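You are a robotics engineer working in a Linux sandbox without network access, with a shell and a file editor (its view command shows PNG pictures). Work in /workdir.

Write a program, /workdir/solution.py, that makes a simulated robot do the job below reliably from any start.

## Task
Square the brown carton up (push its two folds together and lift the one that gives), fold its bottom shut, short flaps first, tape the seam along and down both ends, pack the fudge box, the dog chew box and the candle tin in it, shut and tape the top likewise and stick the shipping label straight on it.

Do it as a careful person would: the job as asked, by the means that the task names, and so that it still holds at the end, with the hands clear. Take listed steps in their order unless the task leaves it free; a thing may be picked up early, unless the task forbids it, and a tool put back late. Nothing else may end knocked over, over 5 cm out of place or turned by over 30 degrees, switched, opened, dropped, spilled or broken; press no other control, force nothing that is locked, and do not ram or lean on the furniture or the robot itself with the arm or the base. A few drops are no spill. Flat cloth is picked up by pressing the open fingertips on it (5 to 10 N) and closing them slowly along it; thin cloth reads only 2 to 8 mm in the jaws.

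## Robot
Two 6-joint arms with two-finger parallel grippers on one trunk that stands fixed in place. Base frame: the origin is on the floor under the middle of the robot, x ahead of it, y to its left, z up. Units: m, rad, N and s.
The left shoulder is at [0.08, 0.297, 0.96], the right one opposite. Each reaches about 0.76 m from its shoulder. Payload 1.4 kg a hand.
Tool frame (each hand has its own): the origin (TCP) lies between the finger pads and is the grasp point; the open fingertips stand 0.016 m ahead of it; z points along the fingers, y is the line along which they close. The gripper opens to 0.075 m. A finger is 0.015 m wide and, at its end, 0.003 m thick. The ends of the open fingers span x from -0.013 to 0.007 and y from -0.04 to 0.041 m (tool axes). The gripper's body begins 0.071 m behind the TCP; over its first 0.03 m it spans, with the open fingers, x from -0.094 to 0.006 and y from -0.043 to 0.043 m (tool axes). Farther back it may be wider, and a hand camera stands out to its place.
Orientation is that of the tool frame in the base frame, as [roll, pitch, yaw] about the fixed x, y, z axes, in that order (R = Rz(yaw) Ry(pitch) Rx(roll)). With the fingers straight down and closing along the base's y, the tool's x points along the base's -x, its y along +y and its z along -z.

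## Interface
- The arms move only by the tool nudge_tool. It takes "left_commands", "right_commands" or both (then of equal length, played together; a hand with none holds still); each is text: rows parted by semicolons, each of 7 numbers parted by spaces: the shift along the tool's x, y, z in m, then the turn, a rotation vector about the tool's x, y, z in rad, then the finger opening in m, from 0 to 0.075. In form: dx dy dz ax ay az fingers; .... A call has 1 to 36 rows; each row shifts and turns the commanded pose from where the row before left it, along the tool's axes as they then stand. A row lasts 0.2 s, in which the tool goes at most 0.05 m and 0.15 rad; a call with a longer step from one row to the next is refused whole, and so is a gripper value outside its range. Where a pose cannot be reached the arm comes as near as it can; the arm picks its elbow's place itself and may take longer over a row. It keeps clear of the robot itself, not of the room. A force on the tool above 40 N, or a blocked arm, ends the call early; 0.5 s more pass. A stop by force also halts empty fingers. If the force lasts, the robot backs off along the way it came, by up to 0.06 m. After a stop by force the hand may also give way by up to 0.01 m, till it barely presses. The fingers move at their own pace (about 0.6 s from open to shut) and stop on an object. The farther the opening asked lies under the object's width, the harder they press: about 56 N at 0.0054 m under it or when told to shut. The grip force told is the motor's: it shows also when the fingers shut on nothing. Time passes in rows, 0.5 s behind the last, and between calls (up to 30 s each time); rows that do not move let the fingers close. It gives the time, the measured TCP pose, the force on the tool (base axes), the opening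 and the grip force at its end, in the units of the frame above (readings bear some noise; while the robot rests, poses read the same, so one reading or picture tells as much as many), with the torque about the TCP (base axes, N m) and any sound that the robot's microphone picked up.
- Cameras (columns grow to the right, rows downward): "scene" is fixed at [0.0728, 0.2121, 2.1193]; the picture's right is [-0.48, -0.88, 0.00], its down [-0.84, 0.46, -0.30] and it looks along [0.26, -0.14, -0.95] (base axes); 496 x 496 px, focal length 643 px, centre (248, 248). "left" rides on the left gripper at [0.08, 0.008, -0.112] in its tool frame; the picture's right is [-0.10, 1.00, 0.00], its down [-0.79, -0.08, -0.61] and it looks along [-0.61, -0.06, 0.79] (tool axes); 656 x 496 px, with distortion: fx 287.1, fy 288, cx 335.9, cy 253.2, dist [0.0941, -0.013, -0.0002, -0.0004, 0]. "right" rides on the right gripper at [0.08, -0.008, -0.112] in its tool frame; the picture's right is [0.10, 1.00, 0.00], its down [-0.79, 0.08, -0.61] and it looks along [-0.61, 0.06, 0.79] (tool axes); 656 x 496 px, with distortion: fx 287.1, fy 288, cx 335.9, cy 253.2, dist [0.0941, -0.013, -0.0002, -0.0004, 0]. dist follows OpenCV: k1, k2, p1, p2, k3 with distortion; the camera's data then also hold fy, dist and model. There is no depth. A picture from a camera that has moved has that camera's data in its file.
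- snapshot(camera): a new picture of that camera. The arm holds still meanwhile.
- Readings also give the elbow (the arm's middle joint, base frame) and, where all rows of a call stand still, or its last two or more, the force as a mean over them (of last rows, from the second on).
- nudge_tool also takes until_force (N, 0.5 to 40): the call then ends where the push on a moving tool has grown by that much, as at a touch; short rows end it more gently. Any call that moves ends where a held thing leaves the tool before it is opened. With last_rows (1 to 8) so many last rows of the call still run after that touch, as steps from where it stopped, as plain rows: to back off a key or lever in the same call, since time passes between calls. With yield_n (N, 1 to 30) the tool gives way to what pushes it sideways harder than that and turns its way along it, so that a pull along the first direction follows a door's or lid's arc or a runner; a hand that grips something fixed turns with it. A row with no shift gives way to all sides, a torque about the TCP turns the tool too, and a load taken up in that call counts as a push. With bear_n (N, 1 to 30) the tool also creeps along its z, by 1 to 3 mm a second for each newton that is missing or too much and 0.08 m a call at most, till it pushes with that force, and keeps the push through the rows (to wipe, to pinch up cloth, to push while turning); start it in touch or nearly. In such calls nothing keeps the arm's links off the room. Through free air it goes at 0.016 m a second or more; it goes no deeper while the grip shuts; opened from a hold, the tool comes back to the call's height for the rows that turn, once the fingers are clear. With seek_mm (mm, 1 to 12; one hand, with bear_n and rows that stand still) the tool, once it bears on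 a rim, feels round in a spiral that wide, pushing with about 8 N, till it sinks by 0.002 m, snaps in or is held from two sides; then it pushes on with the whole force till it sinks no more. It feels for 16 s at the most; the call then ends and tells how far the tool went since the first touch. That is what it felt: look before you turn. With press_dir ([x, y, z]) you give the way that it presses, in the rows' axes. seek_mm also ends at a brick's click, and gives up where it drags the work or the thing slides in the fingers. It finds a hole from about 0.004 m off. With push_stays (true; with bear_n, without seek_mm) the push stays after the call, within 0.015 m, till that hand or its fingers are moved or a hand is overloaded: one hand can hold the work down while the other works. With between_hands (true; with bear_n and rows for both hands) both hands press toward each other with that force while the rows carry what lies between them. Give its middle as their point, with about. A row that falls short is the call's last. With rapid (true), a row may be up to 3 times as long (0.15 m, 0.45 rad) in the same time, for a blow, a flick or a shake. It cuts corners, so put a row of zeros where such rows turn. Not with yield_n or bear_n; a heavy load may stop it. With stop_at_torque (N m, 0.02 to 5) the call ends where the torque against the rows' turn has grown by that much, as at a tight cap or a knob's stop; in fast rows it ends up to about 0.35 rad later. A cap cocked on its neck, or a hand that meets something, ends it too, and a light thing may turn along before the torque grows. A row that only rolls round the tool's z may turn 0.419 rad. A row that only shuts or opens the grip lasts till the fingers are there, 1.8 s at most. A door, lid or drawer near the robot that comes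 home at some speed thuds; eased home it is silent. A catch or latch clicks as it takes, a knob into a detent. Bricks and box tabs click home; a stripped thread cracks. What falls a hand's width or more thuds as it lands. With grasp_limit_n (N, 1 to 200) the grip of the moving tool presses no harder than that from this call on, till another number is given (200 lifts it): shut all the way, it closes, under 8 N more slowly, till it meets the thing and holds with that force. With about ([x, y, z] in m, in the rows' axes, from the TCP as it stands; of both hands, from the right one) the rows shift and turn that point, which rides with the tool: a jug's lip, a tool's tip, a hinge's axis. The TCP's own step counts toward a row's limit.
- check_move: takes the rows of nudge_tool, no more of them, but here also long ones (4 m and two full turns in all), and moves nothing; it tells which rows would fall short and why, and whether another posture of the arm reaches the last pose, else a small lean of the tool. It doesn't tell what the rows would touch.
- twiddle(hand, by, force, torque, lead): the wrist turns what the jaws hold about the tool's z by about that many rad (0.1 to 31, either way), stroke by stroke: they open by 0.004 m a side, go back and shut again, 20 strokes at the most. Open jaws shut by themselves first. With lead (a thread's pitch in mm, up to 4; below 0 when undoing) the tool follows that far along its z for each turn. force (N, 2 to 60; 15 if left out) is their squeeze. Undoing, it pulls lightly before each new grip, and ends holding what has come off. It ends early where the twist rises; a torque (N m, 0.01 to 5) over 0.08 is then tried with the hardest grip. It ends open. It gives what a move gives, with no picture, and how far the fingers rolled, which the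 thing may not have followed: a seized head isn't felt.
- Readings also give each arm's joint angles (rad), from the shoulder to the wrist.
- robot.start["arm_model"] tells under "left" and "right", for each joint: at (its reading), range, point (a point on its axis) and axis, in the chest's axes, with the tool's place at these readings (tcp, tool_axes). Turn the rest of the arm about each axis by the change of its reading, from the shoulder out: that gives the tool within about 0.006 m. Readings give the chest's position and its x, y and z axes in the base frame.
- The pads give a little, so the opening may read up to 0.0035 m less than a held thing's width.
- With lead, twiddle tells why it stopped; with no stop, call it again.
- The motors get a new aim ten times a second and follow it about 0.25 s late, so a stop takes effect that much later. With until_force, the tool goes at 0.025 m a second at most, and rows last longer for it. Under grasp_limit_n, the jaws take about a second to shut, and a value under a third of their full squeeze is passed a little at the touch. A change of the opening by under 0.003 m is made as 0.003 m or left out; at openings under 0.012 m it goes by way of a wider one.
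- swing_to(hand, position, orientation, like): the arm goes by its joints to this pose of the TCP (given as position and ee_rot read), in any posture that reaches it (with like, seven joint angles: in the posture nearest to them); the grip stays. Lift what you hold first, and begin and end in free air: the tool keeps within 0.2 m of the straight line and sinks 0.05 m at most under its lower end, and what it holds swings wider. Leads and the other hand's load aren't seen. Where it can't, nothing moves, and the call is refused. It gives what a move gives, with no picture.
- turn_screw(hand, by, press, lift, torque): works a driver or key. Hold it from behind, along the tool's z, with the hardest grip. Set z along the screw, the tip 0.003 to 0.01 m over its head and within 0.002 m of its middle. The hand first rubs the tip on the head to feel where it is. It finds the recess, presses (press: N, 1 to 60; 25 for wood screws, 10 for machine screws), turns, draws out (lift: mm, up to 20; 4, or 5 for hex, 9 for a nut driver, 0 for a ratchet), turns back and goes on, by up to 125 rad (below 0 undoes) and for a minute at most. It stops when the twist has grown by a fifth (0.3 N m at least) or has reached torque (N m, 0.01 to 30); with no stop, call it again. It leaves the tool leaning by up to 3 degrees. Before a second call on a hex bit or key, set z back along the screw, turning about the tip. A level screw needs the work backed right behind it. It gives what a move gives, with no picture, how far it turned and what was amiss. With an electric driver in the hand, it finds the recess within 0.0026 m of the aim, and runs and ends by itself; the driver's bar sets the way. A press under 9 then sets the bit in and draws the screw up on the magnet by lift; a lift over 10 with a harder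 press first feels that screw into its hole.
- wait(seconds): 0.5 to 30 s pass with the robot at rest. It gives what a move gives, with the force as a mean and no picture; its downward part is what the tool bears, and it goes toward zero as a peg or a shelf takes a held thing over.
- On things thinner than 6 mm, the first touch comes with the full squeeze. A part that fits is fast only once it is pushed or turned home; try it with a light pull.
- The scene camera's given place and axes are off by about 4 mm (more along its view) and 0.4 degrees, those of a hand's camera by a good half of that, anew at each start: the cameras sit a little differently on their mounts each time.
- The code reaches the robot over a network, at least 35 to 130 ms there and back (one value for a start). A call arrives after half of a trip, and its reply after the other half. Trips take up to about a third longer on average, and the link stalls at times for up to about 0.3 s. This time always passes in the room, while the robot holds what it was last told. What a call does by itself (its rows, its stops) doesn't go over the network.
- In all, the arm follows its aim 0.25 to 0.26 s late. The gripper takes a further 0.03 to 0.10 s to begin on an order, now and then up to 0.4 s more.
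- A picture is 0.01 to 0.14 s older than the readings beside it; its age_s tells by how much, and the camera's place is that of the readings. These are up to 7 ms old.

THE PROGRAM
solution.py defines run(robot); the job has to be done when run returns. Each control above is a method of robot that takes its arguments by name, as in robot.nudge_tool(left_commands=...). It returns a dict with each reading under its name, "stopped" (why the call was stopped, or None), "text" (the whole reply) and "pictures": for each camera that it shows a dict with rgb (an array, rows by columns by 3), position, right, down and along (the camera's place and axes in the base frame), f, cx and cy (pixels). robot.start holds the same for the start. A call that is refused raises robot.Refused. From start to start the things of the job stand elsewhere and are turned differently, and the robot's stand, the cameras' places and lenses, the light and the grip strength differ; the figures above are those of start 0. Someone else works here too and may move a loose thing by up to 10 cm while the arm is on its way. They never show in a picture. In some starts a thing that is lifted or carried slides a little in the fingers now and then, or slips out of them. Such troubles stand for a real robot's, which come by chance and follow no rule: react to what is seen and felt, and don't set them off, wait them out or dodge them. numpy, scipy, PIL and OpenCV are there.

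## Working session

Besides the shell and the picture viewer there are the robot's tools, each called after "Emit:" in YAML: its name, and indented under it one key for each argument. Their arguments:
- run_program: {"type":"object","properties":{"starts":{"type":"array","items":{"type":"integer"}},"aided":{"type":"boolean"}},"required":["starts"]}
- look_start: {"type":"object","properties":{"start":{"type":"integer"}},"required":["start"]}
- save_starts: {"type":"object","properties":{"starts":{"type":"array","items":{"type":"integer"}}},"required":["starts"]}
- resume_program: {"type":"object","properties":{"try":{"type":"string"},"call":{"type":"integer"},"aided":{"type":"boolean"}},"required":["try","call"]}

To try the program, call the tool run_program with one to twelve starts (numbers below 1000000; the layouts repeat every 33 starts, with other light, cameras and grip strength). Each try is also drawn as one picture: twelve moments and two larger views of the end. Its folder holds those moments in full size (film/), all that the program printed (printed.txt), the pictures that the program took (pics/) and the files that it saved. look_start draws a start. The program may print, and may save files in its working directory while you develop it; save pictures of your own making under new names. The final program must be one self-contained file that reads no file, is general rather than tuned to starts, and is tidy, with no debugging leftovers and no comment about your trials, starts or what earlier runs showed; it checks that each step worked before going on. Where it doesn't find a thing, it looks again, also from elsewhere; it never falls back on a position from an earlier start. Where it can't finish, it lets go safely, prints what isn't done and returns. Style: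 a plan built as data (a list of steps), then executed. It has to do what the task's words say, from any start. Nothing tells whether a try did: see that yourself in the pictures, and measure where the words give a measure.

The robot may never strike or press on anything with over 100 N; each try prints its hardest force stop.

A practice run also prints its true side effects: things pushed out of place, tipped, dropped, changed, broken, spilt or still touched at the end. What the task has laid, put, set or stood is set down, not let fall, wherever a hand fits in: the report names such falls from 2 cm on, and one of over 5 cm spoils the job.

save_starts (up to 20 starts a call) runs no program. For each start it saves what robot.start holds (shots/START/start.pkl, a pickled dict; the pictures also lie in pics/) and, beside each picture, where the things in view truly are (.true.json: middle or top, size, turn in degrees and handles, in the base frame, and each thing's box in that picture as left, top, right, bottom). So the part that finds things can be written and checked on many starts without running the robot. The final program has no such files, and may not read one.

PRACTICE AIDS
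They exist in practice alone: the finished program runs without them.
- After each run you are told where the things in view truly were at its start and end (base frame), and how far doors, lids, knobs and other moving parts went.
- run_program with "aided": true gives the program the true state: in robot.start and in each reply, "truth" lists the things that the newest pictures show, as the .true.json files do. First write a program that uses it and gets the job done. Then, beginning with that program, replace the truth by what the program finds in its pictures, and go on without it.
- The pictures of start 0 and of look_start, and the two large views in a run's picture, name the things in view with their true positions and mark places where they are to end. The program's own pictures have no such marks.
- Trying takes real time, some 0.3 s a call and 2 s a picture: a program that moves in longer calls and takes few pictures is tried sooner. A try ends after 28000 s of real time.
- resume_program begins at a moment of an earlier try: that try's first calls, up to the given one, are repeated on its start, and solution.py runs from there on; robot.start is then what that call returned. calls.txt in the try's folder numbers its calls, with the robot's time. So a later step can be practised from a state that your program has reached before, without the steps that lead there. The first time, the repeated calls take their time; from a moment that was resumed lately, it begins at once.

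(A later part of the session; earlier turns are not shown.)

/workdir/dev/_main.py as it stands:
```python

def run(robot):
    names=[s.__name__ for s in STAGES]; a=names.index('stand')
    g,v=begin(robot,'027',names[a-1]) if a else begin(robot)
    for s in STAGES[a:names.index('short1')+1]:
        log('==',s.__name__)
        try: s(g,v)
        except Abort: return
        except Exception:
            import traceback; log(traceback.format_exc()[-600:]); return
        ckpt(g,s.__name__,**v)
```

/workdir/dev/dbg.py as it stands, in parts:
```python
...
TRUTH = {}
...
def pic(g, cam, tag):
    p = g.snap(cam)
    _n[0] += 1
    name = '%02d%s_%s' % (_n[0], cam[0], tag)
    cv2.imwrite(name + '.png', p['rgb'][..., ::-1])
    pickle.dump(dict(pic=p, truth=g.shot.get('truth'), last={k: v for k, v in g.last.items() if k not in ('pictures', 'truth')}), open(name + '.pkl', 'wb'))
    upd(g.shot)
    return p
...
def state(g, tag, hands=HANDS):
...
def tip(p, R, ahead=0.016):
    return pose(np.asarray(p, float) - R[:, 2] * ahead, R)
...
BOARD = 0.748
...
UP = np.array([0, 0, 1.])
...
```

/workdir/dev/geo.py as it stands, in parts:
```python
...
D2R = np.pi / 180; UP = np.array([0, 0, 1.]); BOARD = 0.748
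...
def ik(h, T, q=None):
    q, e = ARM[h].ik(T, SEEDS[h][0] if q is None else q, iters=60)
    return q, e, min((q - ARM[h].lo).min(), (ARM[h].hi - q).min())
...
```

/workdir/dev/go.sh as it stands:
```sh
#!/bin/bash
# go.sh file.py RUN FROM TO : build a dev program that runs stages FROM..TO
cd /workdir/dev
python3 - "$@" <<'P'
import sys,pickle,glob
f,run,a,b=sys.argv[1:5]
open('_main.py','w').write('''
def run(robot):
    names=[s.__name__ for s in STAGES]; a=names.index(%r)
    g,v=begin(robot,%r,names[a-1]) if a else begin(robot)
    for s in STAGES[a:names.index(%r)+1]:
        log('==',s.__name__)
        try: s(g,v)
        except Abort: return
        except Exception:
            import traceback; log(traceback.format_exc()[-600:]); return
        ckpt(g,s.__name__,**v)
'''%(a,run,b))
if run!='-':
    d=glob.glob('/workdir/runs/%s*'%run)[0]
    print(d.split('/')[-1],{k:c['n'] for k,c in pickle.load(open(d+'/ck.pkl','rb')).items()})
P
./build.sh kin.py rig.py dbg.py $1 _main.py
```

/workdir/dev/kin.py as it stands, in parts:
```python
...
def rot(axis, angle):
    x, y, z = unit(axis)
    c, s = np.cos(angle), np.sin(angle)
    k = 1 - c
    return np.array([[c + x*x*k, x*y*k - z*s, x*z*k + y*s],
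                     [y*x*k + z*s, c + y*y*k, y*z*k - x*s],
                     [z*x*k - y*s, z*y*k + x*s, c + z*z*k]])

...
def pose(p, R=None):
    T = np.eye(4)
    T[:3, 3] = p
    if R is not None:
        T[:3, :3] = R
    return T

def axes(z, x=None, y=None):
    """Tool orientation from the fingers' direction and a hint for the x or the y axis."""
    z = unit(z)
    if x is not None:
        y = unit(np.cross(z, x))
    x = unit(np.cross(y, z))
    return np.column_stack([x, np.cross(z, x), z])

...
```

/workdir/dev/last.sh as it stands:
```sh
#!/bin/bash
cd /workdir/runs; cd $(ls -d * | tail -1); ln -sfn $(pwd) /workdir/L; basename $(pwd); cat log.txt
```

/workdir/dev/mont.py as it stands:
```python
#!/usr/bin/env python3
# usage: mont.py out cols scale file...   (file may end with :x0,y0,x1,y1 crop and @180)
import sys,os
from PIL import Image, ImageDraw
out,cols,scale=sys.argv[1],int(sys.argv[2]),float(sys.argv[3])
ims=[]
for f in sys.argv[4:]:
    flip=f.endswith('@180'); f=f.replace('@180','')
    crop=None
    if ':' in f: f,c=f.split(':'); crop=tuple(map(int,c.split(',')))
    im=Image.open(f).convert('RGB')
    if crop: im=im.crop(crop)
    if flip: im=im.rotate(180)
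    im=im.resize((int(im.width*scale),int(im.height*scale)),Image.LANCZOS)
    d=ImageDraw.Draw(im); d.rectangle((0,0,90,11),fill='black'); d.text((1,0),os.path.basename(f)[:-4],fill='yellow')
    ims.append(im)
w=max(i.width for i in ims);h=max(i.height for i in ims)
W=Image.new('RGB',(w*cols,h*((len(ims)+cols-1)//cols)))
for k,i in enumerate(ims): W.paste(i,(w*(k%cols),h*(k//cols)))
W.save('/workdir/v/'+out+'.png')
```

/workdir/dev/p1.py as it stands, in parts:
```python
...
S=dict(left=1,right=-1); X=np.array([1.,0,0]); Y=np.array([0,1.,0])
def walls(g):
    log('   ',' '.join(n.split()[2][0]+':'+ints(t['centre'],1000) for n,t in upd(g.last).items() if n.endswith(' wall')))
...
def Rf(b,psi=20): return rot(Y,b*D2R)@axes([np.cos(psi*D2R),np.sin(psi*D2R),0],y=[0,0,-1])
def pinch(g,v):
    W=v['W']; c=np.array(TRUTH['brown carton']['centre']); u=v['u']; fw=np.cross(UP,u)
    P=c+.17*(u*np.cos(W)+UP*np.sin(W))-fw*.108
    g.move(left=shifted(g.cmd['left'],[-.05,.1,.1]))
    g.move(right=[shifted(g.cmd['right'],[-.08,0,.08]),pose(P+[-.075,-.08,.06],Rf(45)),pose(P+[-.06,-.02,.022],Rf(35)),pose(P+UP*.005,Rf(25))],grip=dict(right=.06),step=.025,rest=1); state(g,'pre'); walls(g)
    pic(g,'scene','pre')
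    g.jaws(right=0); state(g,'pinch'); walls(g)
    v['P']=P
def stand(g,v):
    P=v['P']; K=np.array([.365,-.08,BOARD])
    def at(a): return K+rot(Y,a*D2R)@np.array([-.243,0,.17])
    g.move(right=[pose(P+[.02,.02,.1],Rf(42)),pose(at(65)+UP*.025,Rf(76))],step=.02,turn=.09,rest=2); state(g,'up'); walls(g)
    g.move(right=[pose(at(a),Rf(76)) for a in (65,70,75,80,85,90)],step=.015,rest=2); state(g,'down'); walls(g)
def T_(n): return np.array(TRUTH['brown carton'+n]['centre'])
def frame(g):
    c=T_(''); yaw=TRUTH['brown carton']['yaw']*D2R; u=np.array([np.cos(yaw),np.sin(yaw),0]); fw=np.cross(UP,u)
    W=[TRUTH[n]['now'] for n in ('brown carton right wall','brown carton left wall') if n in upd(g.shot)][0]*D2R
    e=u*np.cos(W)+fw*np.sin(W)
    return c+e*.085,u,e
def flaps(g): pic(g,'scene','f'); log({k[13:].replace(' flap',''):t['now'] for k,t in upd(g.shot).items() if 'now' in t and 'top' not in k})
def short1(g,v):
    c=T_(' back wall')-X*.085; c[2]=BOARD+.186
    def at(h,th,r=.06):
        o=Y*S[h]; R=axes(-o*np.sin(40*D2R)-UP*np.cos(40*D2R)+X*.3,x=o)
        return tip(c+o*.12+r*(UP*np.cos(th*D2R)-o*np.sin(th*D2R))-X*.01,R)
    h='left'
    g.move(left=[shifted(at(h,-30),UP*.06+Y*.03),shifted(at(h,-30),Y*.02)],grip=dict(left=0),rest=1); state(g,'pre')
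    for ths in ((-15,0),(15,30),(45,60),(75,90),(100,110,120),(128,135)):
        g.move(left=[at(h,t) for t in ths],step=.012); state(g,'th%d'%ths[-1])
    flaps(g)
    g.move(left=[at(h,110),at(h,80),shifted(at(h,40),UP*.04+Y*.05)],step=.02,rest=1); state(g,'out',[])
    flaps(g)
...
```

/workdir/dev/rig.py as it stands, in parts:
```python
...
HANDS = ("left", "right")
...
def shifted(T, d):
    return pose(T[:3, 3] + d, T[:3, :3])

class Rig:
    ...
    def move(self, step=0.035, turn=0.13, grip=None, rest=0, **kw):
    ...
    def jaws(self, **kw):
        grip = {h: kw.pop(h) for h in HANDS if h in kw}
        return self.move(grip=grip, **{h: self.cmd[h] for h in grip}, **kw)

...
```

```bash
cd /workdir; dev/last.sh; dev/mont.py a 3 0.9 L/0*.png
```

```text
029_start11
resumed 35.4 35.4 0,0,0,0,0,0
== stand
up t39 C[297,-35,895 y-89 t70] L[545,260,823 y-90 t0] Fu[310,240,766 y-86 t0] Do[418,236,768 y-146 t0] Ti[315,-355,768 y-90 t0] bb=-6 fb=0 lb=0 rb=0 bt=0 lt=0 W=69 |l 423,166,943 e0,-3,-2 r0,0,0 F0,0,-1 w0.0 |r 416,-81,1063 e-1,-1,-2 r-1,0,0 F-2,-2,-4 w2.7
    b:449,-92,955 l:372,58,919 r:374,-185,931
down t42 C[364,-36,884 y-88 t90] bb=12 rb=-1 bt=1 W=75 |l 423,166,944 e1,-3,-2 r0,0,0 F1,0,0 w0.0 |r 522,-72,997 e-13,8,6 r2,2,0 F-5,-2,-1 w2.7
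    b:533,-75,884 l:445,66,884 r:452,-177,884
CKPT stand call 19
== short1
pre t46 rt=0 |l 437,106,1001 e3,1,3 r0,0,0 F2,1,1 w0.0 |r 522,-72,997 e-13,8,6 r2,2,0 F-3,0,1 w2.7
th0 t48 C[364,-66,884 y-89 t90] lb=3 W=84 |l 433,64,1000 e0,9,-6 r1,1,1 F-3,3,-2 w0.0 |r 524,-74,997 e-11,6,6 r2,1,0 F-3,-3,0 w2.7
th30 t49 C[367,-109,884 y-89 t90] lb=0 W=98 |l 436,39,1000 e3,14,2 r2,0,2 F-2,4,-1 w0.0 |r 525,-76,998 e-10,4,7 r2,1,0 F0,-2,3 w2.7
th60 t51 C[382,-156,885 y-89 t90] lb=-3 W=113 |l 440,13,982 e7,10,6 r1,-1,1 F0,2,2 w0.0 |r 527,-80,997 e-8,0,6 r1,1,-1 F-2,-3,0 w2.7
th90 t52 C[393,-176,885 y-89 t90] lb=-4 W=120 |l 441,0,960 e8,6,15 r0,-2,1 F-2,2,3 w0.0 |r 528,-81,997 e-7,-1,6 r1,1,-1 F-2,-3,1 w2.7
th120 t53 C[398,-183,885 y-89 t90] lb=-5 W=123 |l 445,-5,941 e12,-8,26 r-3,-4,0 F1,0,2 w0.0 |r 530,-83,997 e-5,-3,6 r1,1,-1 F-7,-4,-2 w2.7
th135 t54 C[399,-184,885 y-89 t90] |l 438,9,912 e4,-3,9 r-1,-1,0 F0,-1,1 w0.0 |r 530,-83,998 e-5,-3,7 r1,0,-1 F-2,-2,2 w2.7
{'back bottom': 12.4, 'left wall': 122.6, 'left bottom': -4.7, 'back wall': 57.4, 'front bottom': 0.5, 'right bottom': -0.8, 'right wall': 122.6}
out t57 C[400,-184,885 y-89 t90] ft=-1
{'back bottom': 12.5, 'left bottom': -4.8, 'back wall': 57.4, 'left wall': 122.6, 'front bottom': 0.5, 'right bottom': -0.8, 'right wall': 122.6}
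CKPT short1 call 29
```

```bash
cd /workdir/dev; cat > t5.py <<'E'
from geo import *
Y=np.array([0,1.,0])
def R(b,psi,s): return rot(Y,b*D2R)@axes([np.cos(psi*D2R),np.sin(psi*D2R),0],y=[0,0,s])
for s in (1,-1):
  for psi in (0,20,30,40):
    out=[]
    for p,b in (((.37,-.22,.906),25),((.37,-.22,.906),30),((.535,-.08,.995),90),((.535,-.13,.995),90),((.535,-.13,.995),96),((.50,-.08,.995),90),((.50,-.13,.995),96),((.47,-.13,.995),96),((.47,-.13,.995),102)):
        T=pose(p,R(b,psi,s)); q,e,m=ik('right',T)
        out.append('%d/%d'%(e*1000,np.degrees(m)))
    print(s,psi,' '.join(out),np.degrees(q).round())
E
python3 t5.py; python3 - <<'E'
import json
for s in range(33):
    d=json.load(open('/workdir/shots/%d/pics/000_scene.true.json'%s)); d=d if isinstance(d,list) else d['things']
    b=[t for t in d if 'board' in t['name']]
    print(s,b[0]['centre'][:2] if b else None,end='; ')
E
```

```text
1 0 0/1 0/5 39/0 33/0 52/0 25/0 37/0 26/0 45/0 [ 16.  36.  59.  88.  86. 106.]
1 20 0/4 0/7 12/0 11/0 28/0 0/3 13/0 1/0 19/0 [  9.  38.  58.  88.  68. 102.]
1 30 0/8 0/11 0/0 1/0 17/0 0/12 2/0 0/5 7/0 [ 6. 40. 59. 88. 59. 98.]
1 40 0/14 0/17 0/11 0/5 8/0 0/14 0/4 0/10 0/2 [ 4. 40. 63. 86. 49. 95.]
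-1 0 0/10 0/14 60/0 48/0 67/0 45/0 52/0 40/0 58/0 [ 26.  41.  52.  88.  86. -64.]
-1 20 0/1 0/5 34/0 27/0 46/0 16/0 29/0 16/0 34/0 [ 20.  41.  49.  88.  67. -67.]
-1 30 0/0 0/4 62/7 71/7 35/0 3/0 18/0 5/0 23/0 [ 16.  41.  49.  88.  58. -69.]
-1 40 0/1 0/5 30/9 8/0 24/0 0/9 8/0 0/3 11/0 [ 13.  41.  49.  88.  49. -72.]
0 [0.5, -0.064]; 1 [0.5, 0.01]; 2 [0.45, -0.04]; 3 [0.403, -0.075]; 4 None; 5 [0.404, -0.028]; 6 [0.493, -0.13]; 7 [0.55, -0.04]; 8 [0.447, -0.142]; 9 [0.499, 0.03]; 10 [0.55, -0.04]; 11 [0.45, -0.09]; 12 [0.55, -0.168]; 13 [0.495, -0.016]; 14 [0.45, -0.14]; 15 [0.548, -0.145]; 16 None; 17 [0.45, -0.09]; 18 None; 19 [0.55, -0.04]; 20 [0.45, -0.14]; 21 [0.5, -0.19]; 22 [0.506, -0.148]; 23 [0.5, 0.01]; 24 [0.453, -0.041]; 25 [0.45, -0.14]; 26 [0.447, -0.094]; 27 [0.453, -0.172]; 28 None; 29 [0.456, -0.024]; 30 [0.457, -0.003]; 31 [0.449, -0.168]; 32 [0.546, -0.041]; 
```

```bash
cd /workdir; cd dev; python3 - <<'E'
s=open('p1.py').read()
a=s.index("def short1(g,v)")
s=s[:a]+'''def Rn(h,b=80,psi=15): return rot(Y,b*D2R)@axes([np.cos(psi*D2R),-S[h]*np.sin(psi*D2R),0],y=[0,0,S[h]])
def hold(g,h,front):
    P=front*[1,1,0]+[-.008,S[h]*.03,BOARD+.241]; T=pose(P,Rn(h))
    g.move(**{h:[shifted(T,[-.012,S[h]*.05,.085]),shifted(T,[-.01,0,.06]),T]},grip={h:.06},rest=1)
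    g.jaws(**{h:0}); state(g,'hold')
def letgo(g,h):
    g.jaws(**{h:.04}); C=g.cmd[h]
    g.move(**{h:[shifted(C,[-.01,0,.06]),shifted(C,[-.03,S[h]*.2,.08])]})
def fold(g,h,c):
    def at(th,r=.06):
        o=Y*S[h]; R=axes(-o*np.sin(40*D2R)-UP*np.cos(40*D2R)+X*.3,x=o)
        return tip(c+o*.12+r*(UP*np.cos(th*D2R)-o*np.sin(th*D2R)),R)
    g.move(**{h:[shifted(at(-30),UP*.06+Y*S[h]*.04),shifted(at(-30),Y*S[h]*.03)]},grip={h:0},rest=1); state(g,'pre')
    for ths in ((-15,0),(15,30),(45,60),(75,90),(100,110,120),(128,135)):
        g.move(**{h:[at(t) for t in ths]},step=.012); state(g,'th%d'%ths[-1])
    flaps(g)
    g.move(**{h:[at(110),at(80),shifted(at(40),UP*.04+Y*S[h]*.05)]},step=.02,rest=1); state(g,'out',[])
def short1(g,v):
    f=T_(''); g.move(left=shifted(g.cmd['left'],UP*.14))
    g.jaws(right=.04); C=g.cmd['right']; g.move(right=[shifted(C,[-.01,-.02,.06]),shifted(C,[-.07,-.24,.08])])
    hold(g,'left',T_(''))
    c=T_('')+X*.085; c[2]=BOARD+.186
    fold(g,'right',c); flaps(g)
STAGES=[square,further,pinch,stand,short1]
'''
open('p1.py','w').write(s)
E
./go.sh p1.py 029 short1 short1
```

```text
029_start11 {'stand': 19, 'short1': 29}
built
```

Emit:
resume_program:
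  try: "029_start11"
  call: 19
  aided: true

```text
start 11: the program ran to its end; ended at 65 s after 15 calls; force stops 0; side effects: parcel front bottom is still touched; picture: runs/030_start11/film.png
truly, at the start (base frame, m): brown carton middle [0.425, -0.005, 0.75], turned -90.0 degrees; fudge box middle [0.31, 0.24, 0.766], turned -86.0 degrees; brown carton inside top [0.38, -0.005, 0.836], turned -90.0 degrees; dog chew box middle [0.418, 0.236, 0.768], turned -146.0 degrees; candle tin middle [0.315, -0.355, 0.768], turned -90.0 degrees; shipping label middle [0.545, 0.26, 0.823], turned -90.0 degrees; brown carton left bottom flap middle [0.335, 0.03, 0.757], turned to 0.0 degrees (shut 90.0, open 0.0); brown carton back bottom flap middle [0.331, -0.175, 0.76], turned to 0.0 degrees (shut 90.0, open 0.0); brown carton front bottom flap middle [0.331, -0.005, 0.75], turned to 0.0 degrees (shut 90.0, open 0.0); brown carton left wall middle [0.425, 0.03, 0.757], turned to 2.0 degrees (shut 90.0, open 0.0); label feeder middle [0.571, 0.26, 0.785], turned -90.0 degrees; brown carton right bottom flap middle [0.335, -0.21, 0.753], turned to -0.0 degrees (shut 90.0, open 0.0); brown carton back wall middle [0.425, -0.175, 0.76], turned to 178.0 degrees (shut 90.0, open 0.0); brown carton left top flap middle [0.515, 0.03, 0.757], turned to 0.0 degrees (shut 90.0, open 0.0); grey packing board middle [0.45, -0.09, 0.744], turned -90.0 degrees; brown carton right wall middle [0.425, -0.21, 0.753], turned to 2.0 degrees (shut 90.0, open 0.0)
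truly, at the end (base frame, m): brown carton middle [0.367, -0.031, 0.884], turned -89.0 degrees; fudge box middle [0.31, 0.24, 0.766], turned -86.0 degrees; dog chew box middle [0.418, 0.236, 0.768], turned -146.0 degrees; candle tin middle [0.315, -0.355, 0.768], turned -90.0 degrees; brown carton front bottom flap middle [0.354, -0.032, 0.977], turned to -3.1 degrees (shut 90.0, open 0.0); brown carton right bottom flap middle [0.446, -0.155, 0.983], turned to 1.5 degrees (shut 90.0, open 0.0); brown carton left bottom flap middle [0.441, 0.088, 0.983], turned to 0.0 degrees (shut 90.0, open 0.0); brown carton right wall middle [0.457, -0.156, 0.894], turned to 87.0 degrees (shut 90.0, open 0.0); brown carton left wall middle [0.451, 0.088, 0.894], turned to 87.0 degrees (shut 90.0, open 0.0); brown carton back bottom flap middle [0.529, -0.036, 0.997], turned to 0.6 degrees (shut 90.0, open 0.0); brown carton front top flap middle [0.378, -0.031, 0.791], turned to 0.4 degrees (shut 90.0, open 0.0); brown carton back wall middle [0.54, -0.036, 0.904], turned to 93.0 degrees (shut 90.0, open 0.0); brown carton right top flap middle [0.467, -0.156, 0.804], turned to -1.4 degrees (shut 90.0, open 0.0); brown carton left top flap middle [0.461, 0.088, 0.804], turned to -0.2 degrees (shut 90.0, open 0.0); grey packing board middle [0.45, -0.091, 0.744], turned -90.0 degrees; red tape gun middle [0.439, -0.466, 0.777], turned 10.0 degrees
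truly, parts that move: brown carton left bottom flap turns from 90 (shut) to 0 (open) degrees: 0 at the start, 0 to 0 on the way, 0 at the end; brown carton back bottom flap turns from 90 (shut) to 0 (open) degrees: 0 at the start, -13.4 to 11.6 on the way, 0.6 at the end; brown carton front bottom flap turns from 90 (shut) to 0 (open) degrees: 0 at the start, -6.6 to 0.5 on the way, -3.1 at the end; brown carton left wall turns from 90 (shut) to 0 (open) degrees: 2 at the start, 2 to 135 on the way, 87 at the end; brown carton right bottom flap turns from 90 (shut) to 0 (open) degrees: -0 at the start, -0.8 to 11.6 on the way, 1.5 at the end; brown carton back wall turns from 90 (shut) to 0 (open) degrees: 178 at the start, 45 to 178 on the way, 93 at the end; brown carton left top flap turns from 90 (shut) to 0 (open) degrees: 0 at the start, -0.2 to 0 on the way, -0.2 at the end; brown carton right wall turns from 90 (shut) to 0 (open) degrees: 2 at the start, 2 to 135 on the way, 87 at the end
```

```bash
cd /workdir; dev/last.sh; dev/mont.py a 3 0.9 L/0*.png
```

```text
030_start11
resumed 42.1 42.1 0,0,0,0,0,0
== short1
hold t53 C[370,-36,886 y-90 t83] L[545,260,823 y-90 t0] Fu[310,240,766 y-86 t0] Do[418,236,768 y-146 t0] Ti[315,-355,768 y-90 t0] bb=1 fb=-3 lb=0 rb=-1 bt=1 ft=1 lt=0 W=73 |l 355,-3,985 e-1,3,-4 r0,1,0 F1,-1,1 w2.5 |r 464,-320,1070 e0,0,-1 r0,0,0 F2,0,1 w39.8
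pre t54 C[368,-34,884 y-90 t83] rt=0 |l 354,-2,983 e-2,4,-6 r1,1,0 F0,0,0 w2.5 |r 451,-228,996 e1,-2,-2 r0,0,0 F1,0,0 w0.0
th0 t56 C[368,-34,884 y-89 t83] rb=3 W=90 |l 354,-2,983 e-2,4,-6 r1,1,0 F0,-1,1 w2.5 |r 448,-168,1002 e-2,-3,-4 r-1,1,-1 F2,-1,0 w0.0
th30 t58 C[369,-33,884 y-89 t84] fb=-4 rb=6 W=104 |l 355,-1,983 e-1,5,-6 r1,1,0 F2,-1,0 w2.5 |r 450,-142,1001 e-1,-6,3 r-1,0,-1 F2,-1,3 w0.0
th60 t59 C[369,-32,884 y-88 t84] rb=10 W=118 |l 355,-1,983 e-1,5,-6 r1,1,0 F1,0,-1 w2.5 |r 456,-118,986 e6,-4,11 r0,-2,-1 F1,-3,3 w0.0
th90 t60 C[369,-32,884 y-88 t85] fb=-5 rb=11 ft=2 W=128 |l 355,-1,983 e-1,5,-6 r1,1,0 F1,-1,-1 w2.5 |r 465,-105,969 e15,1,24 r2,-5,-1 F3,-2,6 w0.0
th120 t61 C[368,-32,884 y-88 t86] fb=-7 rb=12 ft=5 rt=-2 W=132 |l 355,-1,983 e-1,5,-6 r1,1,0 F0,0,0 w2.5 |r 474,-101,959 e23,12,43 r4,-8,0 F2,-2,9 w0.0
th135 t62 C[367,-32,884 y-88 t86] fb=-6 rb=11 W=135 |l 355,-1,983 e-1,5,-6 r1,1,0 F0,-1,0 w2.5 |r 476,-110,948 e26,14,44 r5,-8,0 F2,0,8 w0.0
{'front bottom': -6.4, 'right bottom': 10.6, 'right wall': 135.0, 'back bottom': 0.6, 'left bottom': 0.0, 'back wall': 45.0, 'left wall': 135.0}
out t65 C[367,-31,884 y-89 t83] fb=-3 rb=2 ft=0 rt=-1 W=87
{'front bottom': -3.1, 'right bottom': 1.5, 'left bottom': 0.0, 'right wall': 87.0, 'left wall': 87.0, 'back bottom': 0.6, 'back wall': 93.0}
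CKPT short1 call 34
```

```bash
cd /workdir; cd dev; python3 - <<'E'
s=open('p1.py').read()
s=s.replace("def Rn(h,b=80,psi=15)","def Rn(h,b=87,psi=20)").replace("[-.008,S[h]*.03,BOARD+.241]","[-.003,S[h]*.07,BOARD+.246]")
s=s.replace("""    def at(th,r=.06):
        o=Y*S[h]; R=axes(-o*np.sin(40*D2R)-UP*np.cos(40*D2R)+X*.3,x=o)
        return tip(c+o*.12+r*(UP*np.cos(th*D2R)-o*np.sin(th*D2R)),R)""","""    def at(th,r=.068):
        o=Y*S[h]; R=axes(-o*np.sin(40*D2R)-UP*np.cos(40*D2R),x=o)
        return tip(c+o*.12+r*(UP*np.cos(th*D2R)-o*np.sin(th*D2R))+X*np.interp(th,[45,100],[-.062,0]),R)""")
s=s.replace("((-15,0),(15,30),(45,60),(75,90),(100,110,120),(128,135))","((-15,0),(15,30),(45,60),(75,90),(100,110,120),(135,150))")
open('p1.py','w').write(s)
E
./go.sh p1.py 029 short1 short1
```

```text
029_start11 {'stand': 19, 'short1': 29}
built
```

Emit:
resume_program:
  try: "029_start11"
  call: 19
  aided: true

```text
start 11: the program ran to its end; ended at 67 s after 15 calls; force stops 0; side effects: parcel front bottom is still touched; picture: runs/031_start11/film.png
truly, at the start (base frame, m): brown carton middle [0.425, -0.005, 0.75], turned -90.0 degrees; fudge box middle [0.31, 0.24, 0.766], turned -86.0 degrees; brown carton inside top [0.38, -0.005, 0.836], turned -90.0 degrees; dog chew box middle [0.418, 0.236, 0.768], turned -146.0 degrees; candle tin middle [0.315, -0.355, 0.768], turned -90.0 degrees; shipping label middle [0.545, 0.26, 0.823], turned -90.0 degrees; brown carton left bottom flap middle [0.335, 0.03, 0.757], turned to 0.0 degrees (shut 90.0, open 0.0); brown carton back bottom flap middle [0.331, -0.175, 0.76], turned to 0.0 degrees (shut 90.0, open 0.0); brown carton front bottom flap middle [0.331, -0.005, 0.75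], turned to 0.0 degrees (shut 90.0, open 0.0); brown carton left wall middle [0.425, 0.03, 0.757], turned to 2.0 degrees (shut 90.0, open 0.0); label feeder middle [0.571, 0.26, 0.785], turned -90.0 degrees; brown carton right bottom flap middle [0.335, -0.21, 0.753], turned to -0.0 degrees (shut 90.0, open 0.0); brown carton back wall middle [0.425, -0.175, 0.76], turned to 178.0 degrees (shut 90.0, open 0.0); brown carton left top flap middle [0.515, 0.03, 0.757], turned to 0.0 degrees (shut 90.0, open 0.0); grey packing board middle [0.45, -0.09, 0.744], turned -90.0 degrees; brown carton right wall middle [0.425, -0.21, 0.753], turned to 2.0 degrees (shut 90.0, open 0.0)
truly, at the end (base frame, m): brown carton middle [0.379, -0.032, 0.889], turned -88.0 degrees; fudge box middle [0.31, 0.24, 0.766], turned -86.0 degrees; brown carton inside top [0.465, -0.027, 0.937], turned -88.0 degrees; dog chew box middle [0.418, 0.236, 0.768], turned -146.0 degrees; candle tin middle [0.315, -0.355, 0.768], turned -90.0 degrees; shipping label middle [0.545, 0.26, 0.823], turned -90.0 degrees; brown carton front bottom flap middle [0.373, -0.028, 0.983], turned to -3.9 degrees (shut 90.0, open 0.0); brown carton left bottom flap middle [0.454, 0.063, 0.978], turned to 0.0 degrees (shut 90.0, open 0.0); brown carton right bottom flap middle [0.464, -0.171, 0.987], turned to 13.0 degrees (shut 90.0, open 0.0); brown carton left wall middle [0.457, 0.059, 0.888], turned to 66.8 degrees (shut 90.0, open 0.0); brown carton right wall middle [0.464, -0.184, 0.899], turned to 66.8 degrees (shut 90.0, open 0.0); brown carton back bottom flap middle [0.541, -0.089, 0.991], turned to -3.8 degrees (shut 90.0, open 0.0); brown carton front top flap middle [0.383, -0.036, 0.796], turned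 to 0.7 degrees (shut 90.0, open 0.0); brown carton left top flap middle [0.46, 0.056, 0.798], turned to -0.2 degrees (shut 90.0, open 0.0); brown carton back wall middle [0.541, -0.093, 0.897], turned to 113.2 degrees (shut 90.0, open 0.0); brown carton right top flap middle [0.466, -0.188, 0.809], turned to -0.8 degrees (shut 90.0, open 0.0)
truly, parts that move: brown carton left bottom flap turns from 90 (shut) to 0 (open) degrees: 0 at the start, 0 to 0 on the way, 0 at the end; brown carton back bottom flap turns from 90 (shut) to 0 (open) degrees: 0 at the start, -16.3 to 11.6 on the way, -3.8 at the end; brown carton front bottom flap turns from 90 (shut) to 0 (open) degrees: 0 at the start, -9.9 to 0.5 on the way, -3.9 at the end; brown carton left wall turns from 90 (shut) to 0 (open) degrees: 2 at the start, 2 to 133.8 on the way, 66.8 at the end; brown carton right bottom flap turns from 90 (shut) to 0 (open) degrees: -0 at the start, -0.8 to 31 on the way, 13 at the end; brown carton back wall turns from 90 (shut) to 0 (open) degrees: 178 at the start, 46.2 to 178 on the way, 113.2 at the end; brown carton left top flap turns from 90 (shut) to 0 (open) degrees: 0 at the start, -0.2 to 0 on the way, -0.2 at the end; brown carton right wall turns from 90 (shut) to 0 (open) degrees: 2 at the start, 2 to 133.8 on the way, 66.8 at the end
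```

```bash
cd /workdir; dev/last.sh; dev/mont.py a 3 0.9 L/0*.png
```

```text
031_start11
resumed 42.1 42.1 0,0,0,0,0,0
== short1
hold t52 C[365,-35,884 y-89 t90] L[545,260,823 y-90 t0] Fu[310,240,766 y-86 t0] Do[418,236,768 y-146 t0] Ti[315,-355,768 y-90 t0] bb=1 fb=-3 lb=0 rb=-1 bt=1 ft=1 lt=0 W=75 |l 361,35,991 e0,1,-3 r0,0,0 F2,-2,1 w2.5 |r 464,-320,1070 e0,0,-1 r0,0,0 F2,0,1 w39.8
pre t54 rt=0 |l 361,35,991 e0,1,-3 r0,0,0 F2,-2,1 w2.5 |r 388,-229,1007 e0,0,2 r0,-1,0 F0,0,1 w0.0
th0 t56 rb=6 |l 362,35,990 e1,1,-3 r0,0,0 F2,-1,1 w2.5 |r 384,-170,1009 e-4,-4,-6 r-1,1,-1 F1,-2,0 w0.0
th30 t58 C[371,-27,885 y-88 t90] bb=-2 fb=-4 rb=14 ft=0 W=74 |l 364,41,991 e3,7,-3 r1,0,1 F2,2,1 w2.5 |r 381,-149,1001 e-7,-18,-4 r-4,2,-2 F2,-5,2 w0.0
th60 t59 C[381,-15,885 y-86 t90] bb=-5 fb=-6 rb=19 ft=-1 W=68 |l 370,52,991 e9,18,-3 r3,-1,3 F3,3,-1 w2.7 |r 396,-122,994 e-9,-16,14 r-2,0,-2 F-1,-6,8 w0.0
th90 t61 C[398,-5,886 y-82 t90] bb=-10 fb=-8 rb=23 ft=-4 W=62 |l 380,59,992 e19,25,-2 r4,-3,5 F3,4,0 w2.7 |r 420,-101,982 e-19,-4,36 r2,1,-1 F-7,-6,13 w0.0
th120 t62 C[407,-2,886 y-81 t89] bb=-14 fb=-10 rb=27 ft=-6 W=58 |l 385,61,992 e24,27,-2 r5,-4,6 F4,4,-4 w3.0 |r 433,-93,974 e-17,14,62 r7,1,0 F-5,-6,22 w0.0
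th150 t64 C[409,-2,886 y-80 t89] bb=-16 rb=31 rt=-1 |l 386,61,991 e25,27,-3 r5,-4,6 F4,4,-2 w3.0 |r 437,-93,969 e-13,39,81 r14,-1,2 F-6,-2,25 w0.0
{'front bottom': -9.9, 'left bottom': 0.0, 'right bottom': 31.0, 'right wall': 58.4, 'left wall': 58.4, 'back bottom': -16.3, 'back wall': 121.6}
out t67 C[379,-32,889 y-88 t88] bb=-4 fb=-4 rb=13 ft=1 W=67
{'front bottom': -4.0, 'left bottom': 0.0, 'right bottom': 13.0, 'left wall': 66.8, 'right wall': 66.8, 'back bottom': -3.8, 'back wall': 113.2}
CKPT short1 call 34
```

```bash
cd /workdir
cd dev; python3 - <<'E'
s=open('p1.py').read()
s=s.replace("""    pic(g,'scene','pre')
    g.jaws(right=0); state(g,'pinch'); walls(g)""","""    g.move(right=pose(P+[.002,.003,.022],Rf(25)),grip=dict(right=.025),step=.006,rest=1); state(g,'half')
    g.move(right=pose(P+[.02,.02,.09],Rf(25)),grip=dict(right=0),step=.018,rest=1); state(g,'pinch'); walls(g)""")
s=s.replace("pose(P+[.02,.02,.1],Rf(42))","pose(P+[.02,.04,.14],Rf(45))")
a=s.index("def short1(g,v)")
s=s[:a]+'''def release(g,v):
    g.move(left=shifted(g.cmd['left'],UP*.14))
    g.jaws(right=.04); C=g.cmd['right']; g.move(right=[shifted(C,[-.01,-.02,.06]),shifted(C,[-.07,-.2,.08])]); state(g,'off',[])
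def short(g,v):
    pic(g,'scene','a'); c,u,e=frame(g); c[2]=BOARD+.186; n=-u
    def at(h,th,lead,r=.066):
        o=n*S[h]; R=axes(-o*np.sin(42*D2R)-UP*np.cos(42*D2R),x=o); t=th*D2R
        return tip(c+o*.122+r*(UP*np.cos(t)-o*np.sin(t))-lead*(UP*np.sin(t)+o*np.cos(t)),R)
    g.move(**{h:[shifted(at(h,0,-.05),UP*.06),at(h,0,-.03)] for h in HANDS},grip=dict(left=.06,right=.06),rest=1); state(g,'pre')
    for ths in ((0,10,20),(30,45),(60,75),(90,),(105,120),(135,)):
        g.move(**{h:[at(h,t,min(.02,t*.001)) for t in ths] for h in HANDS},step=.012); state(g,'th%d'%ths[-1])
        if abs(TRUTH['brown carton right wall']['now']-90)>14: break
    flaps(g)
    g.move(**{h:[at(h,100,0),at(h,80,0),shifted(at(h,40,0),UP*.04+n*S[h]*.05)] for h in HANDS},step=.02,rest=1); state(g,'out',[])
    flaps(g)
STAGES=[square,further,pinch,stand,release,short]
'''
open('p1.py','w').write(s)
E
./go.sh p1.py 025 pinch short
```

```text
025_start11 {'square': 6, 'further': 13}
built
```

Emit:
resume_program:
  try: "025_start11"
  call: 13
  aided: true

```text
start 11: the program ran to its end; ended at 58 s after 15 calls; force stops 0; side effects: none; picture: runs/032_start11/film.png
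truly, at the start (base frame, m): brown carton middle [0.425, -0.005, 0.75], turned -90.0 degrees; fudge box middle [0.31, 0.24, 0.766], turned -86.0 degrees; brown carton inside top [0.38, -0.005, 0.836], turned -90.0 degrees; dog chew box middle [0.418, 0.236, 0.768], turned -146.0 degrees; candle tin middle [0.315, -0.355, 0.768], turned -90.0 degrees; shipping label middle [0.545, 0.26, 0.823], turned -90.0 degrees; brown carton left bottom flap middle [0.335, 0.03, 0.757], turned to 0.0 degrees (shut 90.0, open 0.0); brown carton back bottom flap middle [0.331, -0.175, 0.76], turned to 0.0 degrees (shut 90.0, open 0.0); brown carton front bottom flap middle [0.331, -0.005, 0.75], turned to 0.0 degrees (shut 90.0, open 0.0); brown carton left wall middle [0.425, 0.03, 0.757], turned to 2.0 degrees (shut 90.0, open 0.0); label feeder middle [0.571, 0.26, 0.785], turned -90.0 degrees; brown carton right bottom flap middle [0.335, -0.21, 0.753], turned to -0.0 degrees (shut 90.0, open 0.0); brown carton back wall middle [0.425, -0.175, 0.76], turned to 178.0 degrees (shut 90.0, open 0.0); brown carton left top flap middle [0.515, 0.03, 0.757], turned to 0.0 degrees (shut 90.0, open 0.0); grey packing board middle [0.45, -0.09, 0.744], turned -90.0 degrees; brown carton right wall middle [0.425, -0.21, 0.753], turned to 2.0 degrees (shut 90.0, open 0.0)
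truly, at the end (base frame, m): brown carton middle [0.37, -0.134, 0.884], turned -28.0 degrees; fudge box middle [0.31, 0.24, 0.766], turned -86.0 degrees; dog chew box middle [0.418, 0.236, 0.768], turned -146.0 degrees; candle tin middle [0.315, -0.355, 0.768], turned -90.0 degrees; shipping label middle [0.545, 0.26, 0.823], turned -90.0 degrees; brown carton front bottom flap middle [0.37, -0.135, 0.978], turned to -1.4 degrees (shut 90.0, open 0.0); brown carton right bottom flap middle [0.552, -0.15, 0.974], turned to 1.3 degrees (shut 90.0, open 0.0); brown carton left bottom flap middle [0.34, -0.035, 0.974], turned to 1.4 degrees (shut 90.0, open 0.0); brown carton back bottom flap middle [0.523, -0.051, 0.978], turned to -0.9 degrees (shut 90.0, open 0.0); brown carton right wall middle [0.553, -0.151, 0.884], turned to 55.8 degrees (shut 90.0, open 0.0); brown carton left wall middle [0.34, -0.034, 0.884], turned to 55.8 degrees (shut 90.0, open 0.0); brown carton back wall middle [0.522, -0.051, 0.884], turned to 124.2 degrees (shut 90.0, open 0.0); brown carton front top flap middle [0.37, -0.134, 0.791], turned to 0.2 degrees (shut 90.0, open 0.0); brown carton right top flap middle [0.553, -0.151, 0.795], turned to 0.4 degrees (shut 90.0, open 0.0); brown carton left top flap middle [0.34, -0.034, 0.795], turned to 0.0 degrees (shut 90.0, open 0.0); brown carton back top flap middle [0.522, -0.052, 0.791], turned to 0.6 degrees (shut 90.0, open 0.0)
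truly, parts that move: brown carton left bottom flap turns from 90 (shut) to 0 (open) degrees: 0 at the start, 0 to 2.7 on the way, 1.4 at the end; brown carton back bottom flap turns from 90 (shut) to 0 (open) degrees: 0 at the start, -6.8 to 11.7 on the way, -0.9 at the end; brown carton front bottom flap turns from 90 (shut) to 0 (open) degrees: 0 at the start, -1.4 to 0.5 on the way, -1.4 at the end; brown carton left wall turns from 90 (shut) to 0 (open) degrees: 2 at the start, 2 to 133.8 on the way, 55.8 at the end; brown carton right bottom flap turns from 90 (shut) to 0 (open) degrees: -0 at the start, -1.2 to 3 on the way, 1.3 at the end; brown carton back wall turns from 90 (shut) to 0 (open) degrees: 178 at the start, 46.2 to 178 on the way, 124.2 at the end; brown carton left top flap turns from 90 (shut) to 0 (open) degrees: 0 at the start, 0 to 0 on the way, 0 at the end; brown carton right wall turns from 90 (shut) to 0 (open) degrees: 2 at the start, 2 to 133.8 on the way, 55.8 at the end
```

```bash
cd /workdir; dev/last.sh; dev/mont.py a 3 0.9 L/0*.png
```

```text
032_start11
resumed 26.8 26.8 0,0,0,0,0,0
== pinch
pre t34 C[478,-124,750 y-90 t0] L[545,260,823 y-90 t0] Fu[310,240,766 y-86 t0] Do[418,236,768 y-146 t0] Ti[315,-355,768 y-90 t0] bb=0 fb=0 lb=0 rb=0 bt=0 W=67 |l 423,166,943 e0,-3,-3 r0,1,0 F0,-1,0 w0.0 |r 368,-185,912 e-2,5,1 r0,0,0 F-1,0,2 w60.2
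    b:478,-190,910 r:479,-279,829 l:478,-35,831
half t36 C[478,-124,753 y-90 t2] bb=-1 |l 423,166,943 e0,-3,-3 r0,1,0 F0,-1,0 w0.0 |r 369,-186,922 e-3,1,-7 r-1,1,0 F1,0,-2 w25.3
pinch t37 C[444,-102,793 y-89 t19] bb=-7 rt=0 W=63 |l 423,166,943 e0,-3,-3 r0,1,0 F0,-1,0 w0.0 |r 386,-170,987 e-4,1,-9 r0,1,0 F1,-1,0 w2.7
    b:494,-174,942 r:470,-259,870 l:467,-16,865
CKPT pinch call 17
== stand
up t40 C[294,-30,889 y-88 t69] lt=0 W=69 |l 423,166,943 e0,-3,-3 r0,0,0 F0,0,-1 w0.0 |r 413,-80,1062 e-3,0,-3 r-1,0,0 F-3,-2,-4 w2.7
    l:367,65,916 b:447,-84,949 r:373,-179,922
down t44 C[366,-33,884 y-88 t90] bb=12 rb=-1 bt=2 W=73 |l 423,166,943 e1,-3,-2 r0,0,0 F0,-1,-1 w0.0 |r 521,-78,1001 e-14,2,10 r0,2,0 F-5,-1,1 w2.7
    l:447,65,884 b:533,-80,884 r:453,-178,884
CKPT stand call 19
== release
off t49 C[357,-33,884 y-88 t90] G[439,-466,777 y10 t0] bb=1 W=72
CKPT release call 22
== short
pre t53 ft=1 |l 435,106,1010 e2,-1,-2 r0,0,0 F2,-1,1 w60.5 |r 444,-219,1013 e-1,0,1 r0,0,0 F-2,0,-1 w59.7
th20 t55 C[381,-60,884 y-40 t90] bb=0 lb=3 rb=3 W=43 |l 434,42,1001 e-2,6,0 r1,1,0 F1,2,1 w60.5 |r 444,-149,1001 e1,-2,0 r0,-1,0 F5,-2,3 w59.7
{'left bottom': 2.7, 'front bottom': -0.3, 'right bottom': 2.9, 'left wall': 43.3, 'back bottom': -0.5, 'right wall': 43.3, 'back wall': 136.7}
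  lean right 444,-196,1036 0mm 2deg
out t58 C[370,-134,884 y-28 t90] bb=-1 fb=-1 lb=1 rb=1 ft=0 W=56
{'front bottom': -1.4, 'right bottom': 1.3, 'left bottom': 1.4, 'back bottom': -0.9, 'right wall': 55.8, 'left wall': 55.8, 'back wall': 124.2}
CKPT short call 28
```

```bash
cd /workdir
cd dev; python3 - <<'E'
s=open('p1.py').read()
a=s.index("def short(g,v)")
s=s[:a]+'''def crease(g,h,H,o,o0,off,last=105):
    """pinch the flap hinged at H (outward normal o0 now, o wanted), turn it in, press it down"""
    def f(t,o=o): return UP*np.cos(t*D2R)-o*np.sin(t*D2R)
    def R(t,o=o): return axes(-f(t,o),x=np.cross(o,UP)*-S[h])
    def P(t,o=o,r=.052): return pose(H+off+r*f(t,o),R(t,o))
    T=P(0,o0)
    g.move(**{h:[shifted(T,UP*.07+o*.03),shifted(T,UP*.06),T]},grip={h:.06},rest=1)
    g.jaws(**{h:0}); state(g,'pinch',[h])
    for ts in ((0,10,20),(30,42),(52,)):
        g.move(**{h:[shifted(P(t),-UP*.004) for t in ts]},turn=.1); state(g,'t%d'%ts[-1],[h])
    def Q(t,lean,lead,w=.04,r=.062):
        Rr=R(lean); side=Rr[:,1]*np.sign(Rr[:,1]@o)
        return tip(H+off+r*f(t)-side*w/2-UP*lead,Rr)
    g.move(**{h:Q(45,35,.005)},grip={h:.04},turn=.06); state(g,'open',[h])
    for t,lean,lead in ((60,15,.015),(80,0,.022),(last,0,.025)):
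        g.move(**{h:Q(t,lean,lead)},step=.012,turn=.1); state(g,'p%d'%t,[h])
    pic(g,'scene','in')
    g.move(**{h:[Q(70,0,0),shifted(Q(60,0,0),UP*.08),shifted(Q(60,0,0),UP*.1+o*.16-X*.03)]},step=.03); state(g,'out',[])
def short(g,v):
    pic(g,'scene','a'); c,u,e=frame(g); c[2]=BOARD+.186
    crease(g,'left',c-u*.12,Y,np.cross(UP,e),-X*.022)
    pic(g,'scene','a'); c,u,e=frame(g); c[2]=BOARD+.186
    crease(g,'right',c+u*.12,-Y,-np.cross(UP,e),-X*.022)
    flaps(g)
STAGES=[square,further,pinch,stand,release,short]
'''
open('p1.py','w').write(s)
E
./go.sh p1.py 032 short short
```

```text
032_start11 {'pinch': 17, 'stand': 19, 'release': 22, 'short': 28}
built
```

Emit:
resume_program:
  try: "032_start11"
  call: 22
  aided: true

```text
start 11: the program ran to its end; ended at 88 s after 25 calls; force stops 0; side effects: none; picture: runs/033_start11/film.png
truly, at the start (base frame, m): brown carton middle [0.425, -0.005, 0.75], turned -90.0 degrees; fudge box middle [0.31, 0.24, 0.766], turned -86.0 degrees; brown carton inside top [0.38, -0.005, 0.836], turned -90.0 degrees; dog chew box middle [0.418, 0.236, 0.768], turned -146.0 degrees; candle tin middle [0.315, -0.355, 0.768], turned -90.0 degrees; shipping label middle [0.545, 0.26, 0.823], turned -90.0 degrees; brown carton left bottom flap middle [0.335, 0.03, 0.757], turned to 0.0 degrees (shut 90.0, open 0.0); brown carton back bottom flap middle [0.331, -0.175, 0.76], turned to 0.0 degrees (shut 90.0, open 0.0); brown carton front bottom flap middle [0.331, -0.005, 0.75], turned to 0.0 degrees (shut 90.0, open 0.0); brown carton left wall middle [0.425, 0.03, 0.757], turned to 2.0 degrees (shut 90.0, open 0.0); label feeder middle [0.571, 0.26, 0.785], turned -90.0 degrees; brown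 carton right bottom flap middle [0.335, -0.21, 0.753], turned to -0.0 degrees (shut 90.0, open 0.0); brown carton back wall middle [0.425, -0.175, 0.76], turned to 178.0 degrees (shut 90.0, open 0.0); brown carton left top flap middle [0.515, 0.03, 0.757], turned to 0.0 degrees (shut 90.0, open 0.0); grey packing board middle [0.45, -0.09, 0.744], turned -90.0 degrees; brown carton right wall middle [0.425, -0.21, 0.753], turned to 2.0 degrees (shut 90.0, open 0.0)
truly, at the end (base frame, m): brown carton middle [0.373, -0.058, 0.884], turned -73.0 degrees; fudge box middle [0.31, 0.24, 0.766], turned -86.0 degrees; dog chew box middle [0.418, 0.236, 0.768], turned -146.0 degrees; candle tin middle [0.315, -0.355, 0.768], turned -90.0 degrees; brown carton left bottom flap middle [0.425, 0.063, 0.974], turned to 6.9 degrees (shut 90.0, open 0.0); brown carton right bottom flap middle [0.493, -0.151, 0.972], turned to 19.7 degrees (shut 90.0, open 0.0); brown carton left wall middle [0.425, 0.068, 0.884], turned to 79.4 degrees (shut 90.0, open 0.0); brown carton front bottom flap middle [0.372, -0.058, 0.978], turned to -1.3 degrees (shut 90.0, open 0.0); brown carton right wall middle [0.494, -0.165, 0.884], turned to 79.4 degrees (shut 90.0, open 0.0); brown carton back bottom flap middle [0.547, -0.038, 0.978], turned to -1.5 degrees (shut 90.0, open 0.0); brown carton left top flap middle [0.425, 0.068, 0.795], turned to 0.0 degrees (shut 90.0, open 0.0); brown carton back wall middle [0.546, -0.038, 0.884], turned to 100.6 degrees (shut 90.0, open 0.0); brown carton right top flap middle [0.494, -0.165, 0.795], turned to 0.4 degrees (shut 90.0, open 0.0); red tape gun middle [0.439, -0.466, 0.777], turned 10.0 degrees; brown carton front top flap middle [0.374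, -0.058, 0.791], turned to 1.0 degrees (shut 90.0, open 0.0); grey packing board middle [0.45, -0.091, 0.744], turned -90.0 degrees
truly, parts that move: brown carton left bottom flap turns from 90 (shut) to 0 (open) degrees: 0 at the start, 0 to 26.6 on the way, 6.9 at the end; brown carton back bottom flap turns from 90 (shut) to 0 (open) degrees: 0 at the start, -6.8 to 11.7 on the way, -1.5 at the end; brown carton front bottom flap turns from 90 (shut) to 0 (open) degrees: 0 at the start, -6.9 to 0.5 on the way, -1.3 at the end; brown carton left wall turns from 90 (shut) to 0 (open) degrees: 2 at the start, 2 to 84.6 on the way, 79.4 at the end; brown carton right bottom flap turns from 90 (shut) to 0 (open) degrees: -0 at the start, -1.2 to 44.9 on the way, 19.7 at the end; brown carton back wall turns from 90 (shut) to 0 (open) degrees: 178 at the start, 95.4 to 178 on the way, 100.6 at the end; brown carton left top flap turns from 90 (shut) to 0 (open) degrees: 0 at the start, 0 to 0 on the way, 0 at the end; brown carton right wall turns from 90 (shut) to 0 (open) degrees: 2 at the start, 2 to 84.6 on the way, 79.4 at the end
```

```bash
cd /workdir; dev/last.sh; dev/mont.py a 3 0.9 L/0[245]*.png
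```

```text
033_start11
resumed 48.7 48.7 0,0,0,0,0,0
== short
  lean left 413,64,986 0mm 7deg
pinch t53 C[357,-39,885 y-88 t90] Fu[310,240,766 y-86 t0] Do[418,236,768 y-146 t0] Ti[315,-355,768 y-90 t0] bb=1 fb=0 lb=0 rb=-1 bt=1 ft=1 lt=0 rt=0 W=73 |l 415,66,987 e2,1,1 r0,0,0 F-3,2,-1 w2.5
  lean left 413,46,979 0mm 18deg
t20 t55 C[378,-65,884 y-73 t85] lb=7 ft=-2 W=72 |l 399,43,989 e-13,-4,11 r-3,3,-1 F-5,3,2 w2.5
  lean left 413,29,969 1mm 32deg
t42 t57 C[378,-63,883 y-78 t81] fb=-4 lb=19 W=71 |l 400,30,986 e-12,0,18 r-2,2,-1 F1,-3,8 w2.7
  lean left 413,23,962 1mm 38deg
t52 t59 C[381,-62,883 y-82 t79] fb=-7 lb=27 ft=-1 W=72 |l 406,25,982 e-7,1,20 r-2,1,-1 F-4,3,6 w2.7
  lean left 413,-5,974 1mm 33deg
open t62 C[378,-95,884 y-74 t90] fb=-1 lb=10 ft=0 W=70 |l 413,-4,975 e0,1,1 r1,0,-1 F3,-4,2 w39.8
  lean left 413,-13,960 0mm 19deg
p60 t63 C[379,-102,884 y-73 t90] |l 413,-10,964 e1,3,4 r1,0,0 F-3,2,-1 w39.8
  lean left 413,-17,939 0mm 6deg
p80 t64 C[379,-108,884 y-73 t90] lb=8 W=71 |l 411,-12,955 e-2,5,16 r0,-1,0 F-2,2,3 w39.8
  lean left 413,-16,909 0mm 3deg
p105 t66 C[380,-109,884 y-73 t90] lb=7 W=70 |l 412,-14,954 e-1,2,45 r-2,-4,0 F-8,8,12 w40.0
  lean left 383,150,1081 0mm 16deg
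out t69 C[379,-110,884 y-73 t90] G[439,-466,777 y10 t0]
  lean right 477,-228,986 0mm 7deg
pinch t74 C[378,-110,884 y-72 t90] W=71 |r 476,-227,986 e-1,1,1 r0,0,0 F-2,0,0 w2.7
  lean right 477,-211,979 0mm 11deg
t20 t76 C[373,-113,884 y-71 t88] bb=-2 rb=16 W=74 |r 470,-209,986 e-7,2,8 r1,1,1 F2,-1,4 w2.7
  lean right 477,-194,969 0mm 17deg
t42 t78 C[374,-113,884 y-71 t87] bb=-4 rb=35 ft=-1 W=80 |r 466,-189,980 e-11,5,12 r1,2,2 F4,4,7 w2.7
  lean right 477,-187,962 0mm 20deg
t52 t79 C[382,-120,884 y-72 t87] bb=-2 rb=45 ft=-2 W=85 |r 467,-186,973 e-10,2,12 r0,3,2 F-6,-3,4 w2.7
  lean right 477,-159,974 0mm 19deg
open t81 C[377,-87,884 y-74 t90] rb=24 ft=0 W=81 |r 474,-161,971 e-3,-2,-3 r-2,1,1 F0,-1,-1 w39.8
  lean right 477,-151,960 0mm 11deg
p60 t83 C[376,-74,884 y-74 t90] rb=22 W=80 |r 475,-153,966 e-1,-1,6 r-1,-1,0 F-2,-1,-1 w39.8
  lean right 477,-147,939 0mm 3deg
p80 t84 C[375,-58,884 y-73 t90] rb=20 |r 475,-148,949 e-2,-1,10 r-1,-1,0 F-5,-2,0 w39.8
p105 t85 C[372,-58,884 y-73 t90] bt=-1 ft=1 |r 474,-149,947 e-4,-1,38 r0,-4,0 F4,1,15 w39.8
  lean right 447,-315,1081 0mm 19deg
out t88 C[373,-58,884 y-73 t90] bt=0 W=79
{'left bottom': 6.9, 'right bottom': 19.7, 'left wall': 79.4, 'front bottom': -1.3, 'right wall': 79.4, 'back bottom': -1.5, 'back wall': 100.6}
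CKPT short call 47
```

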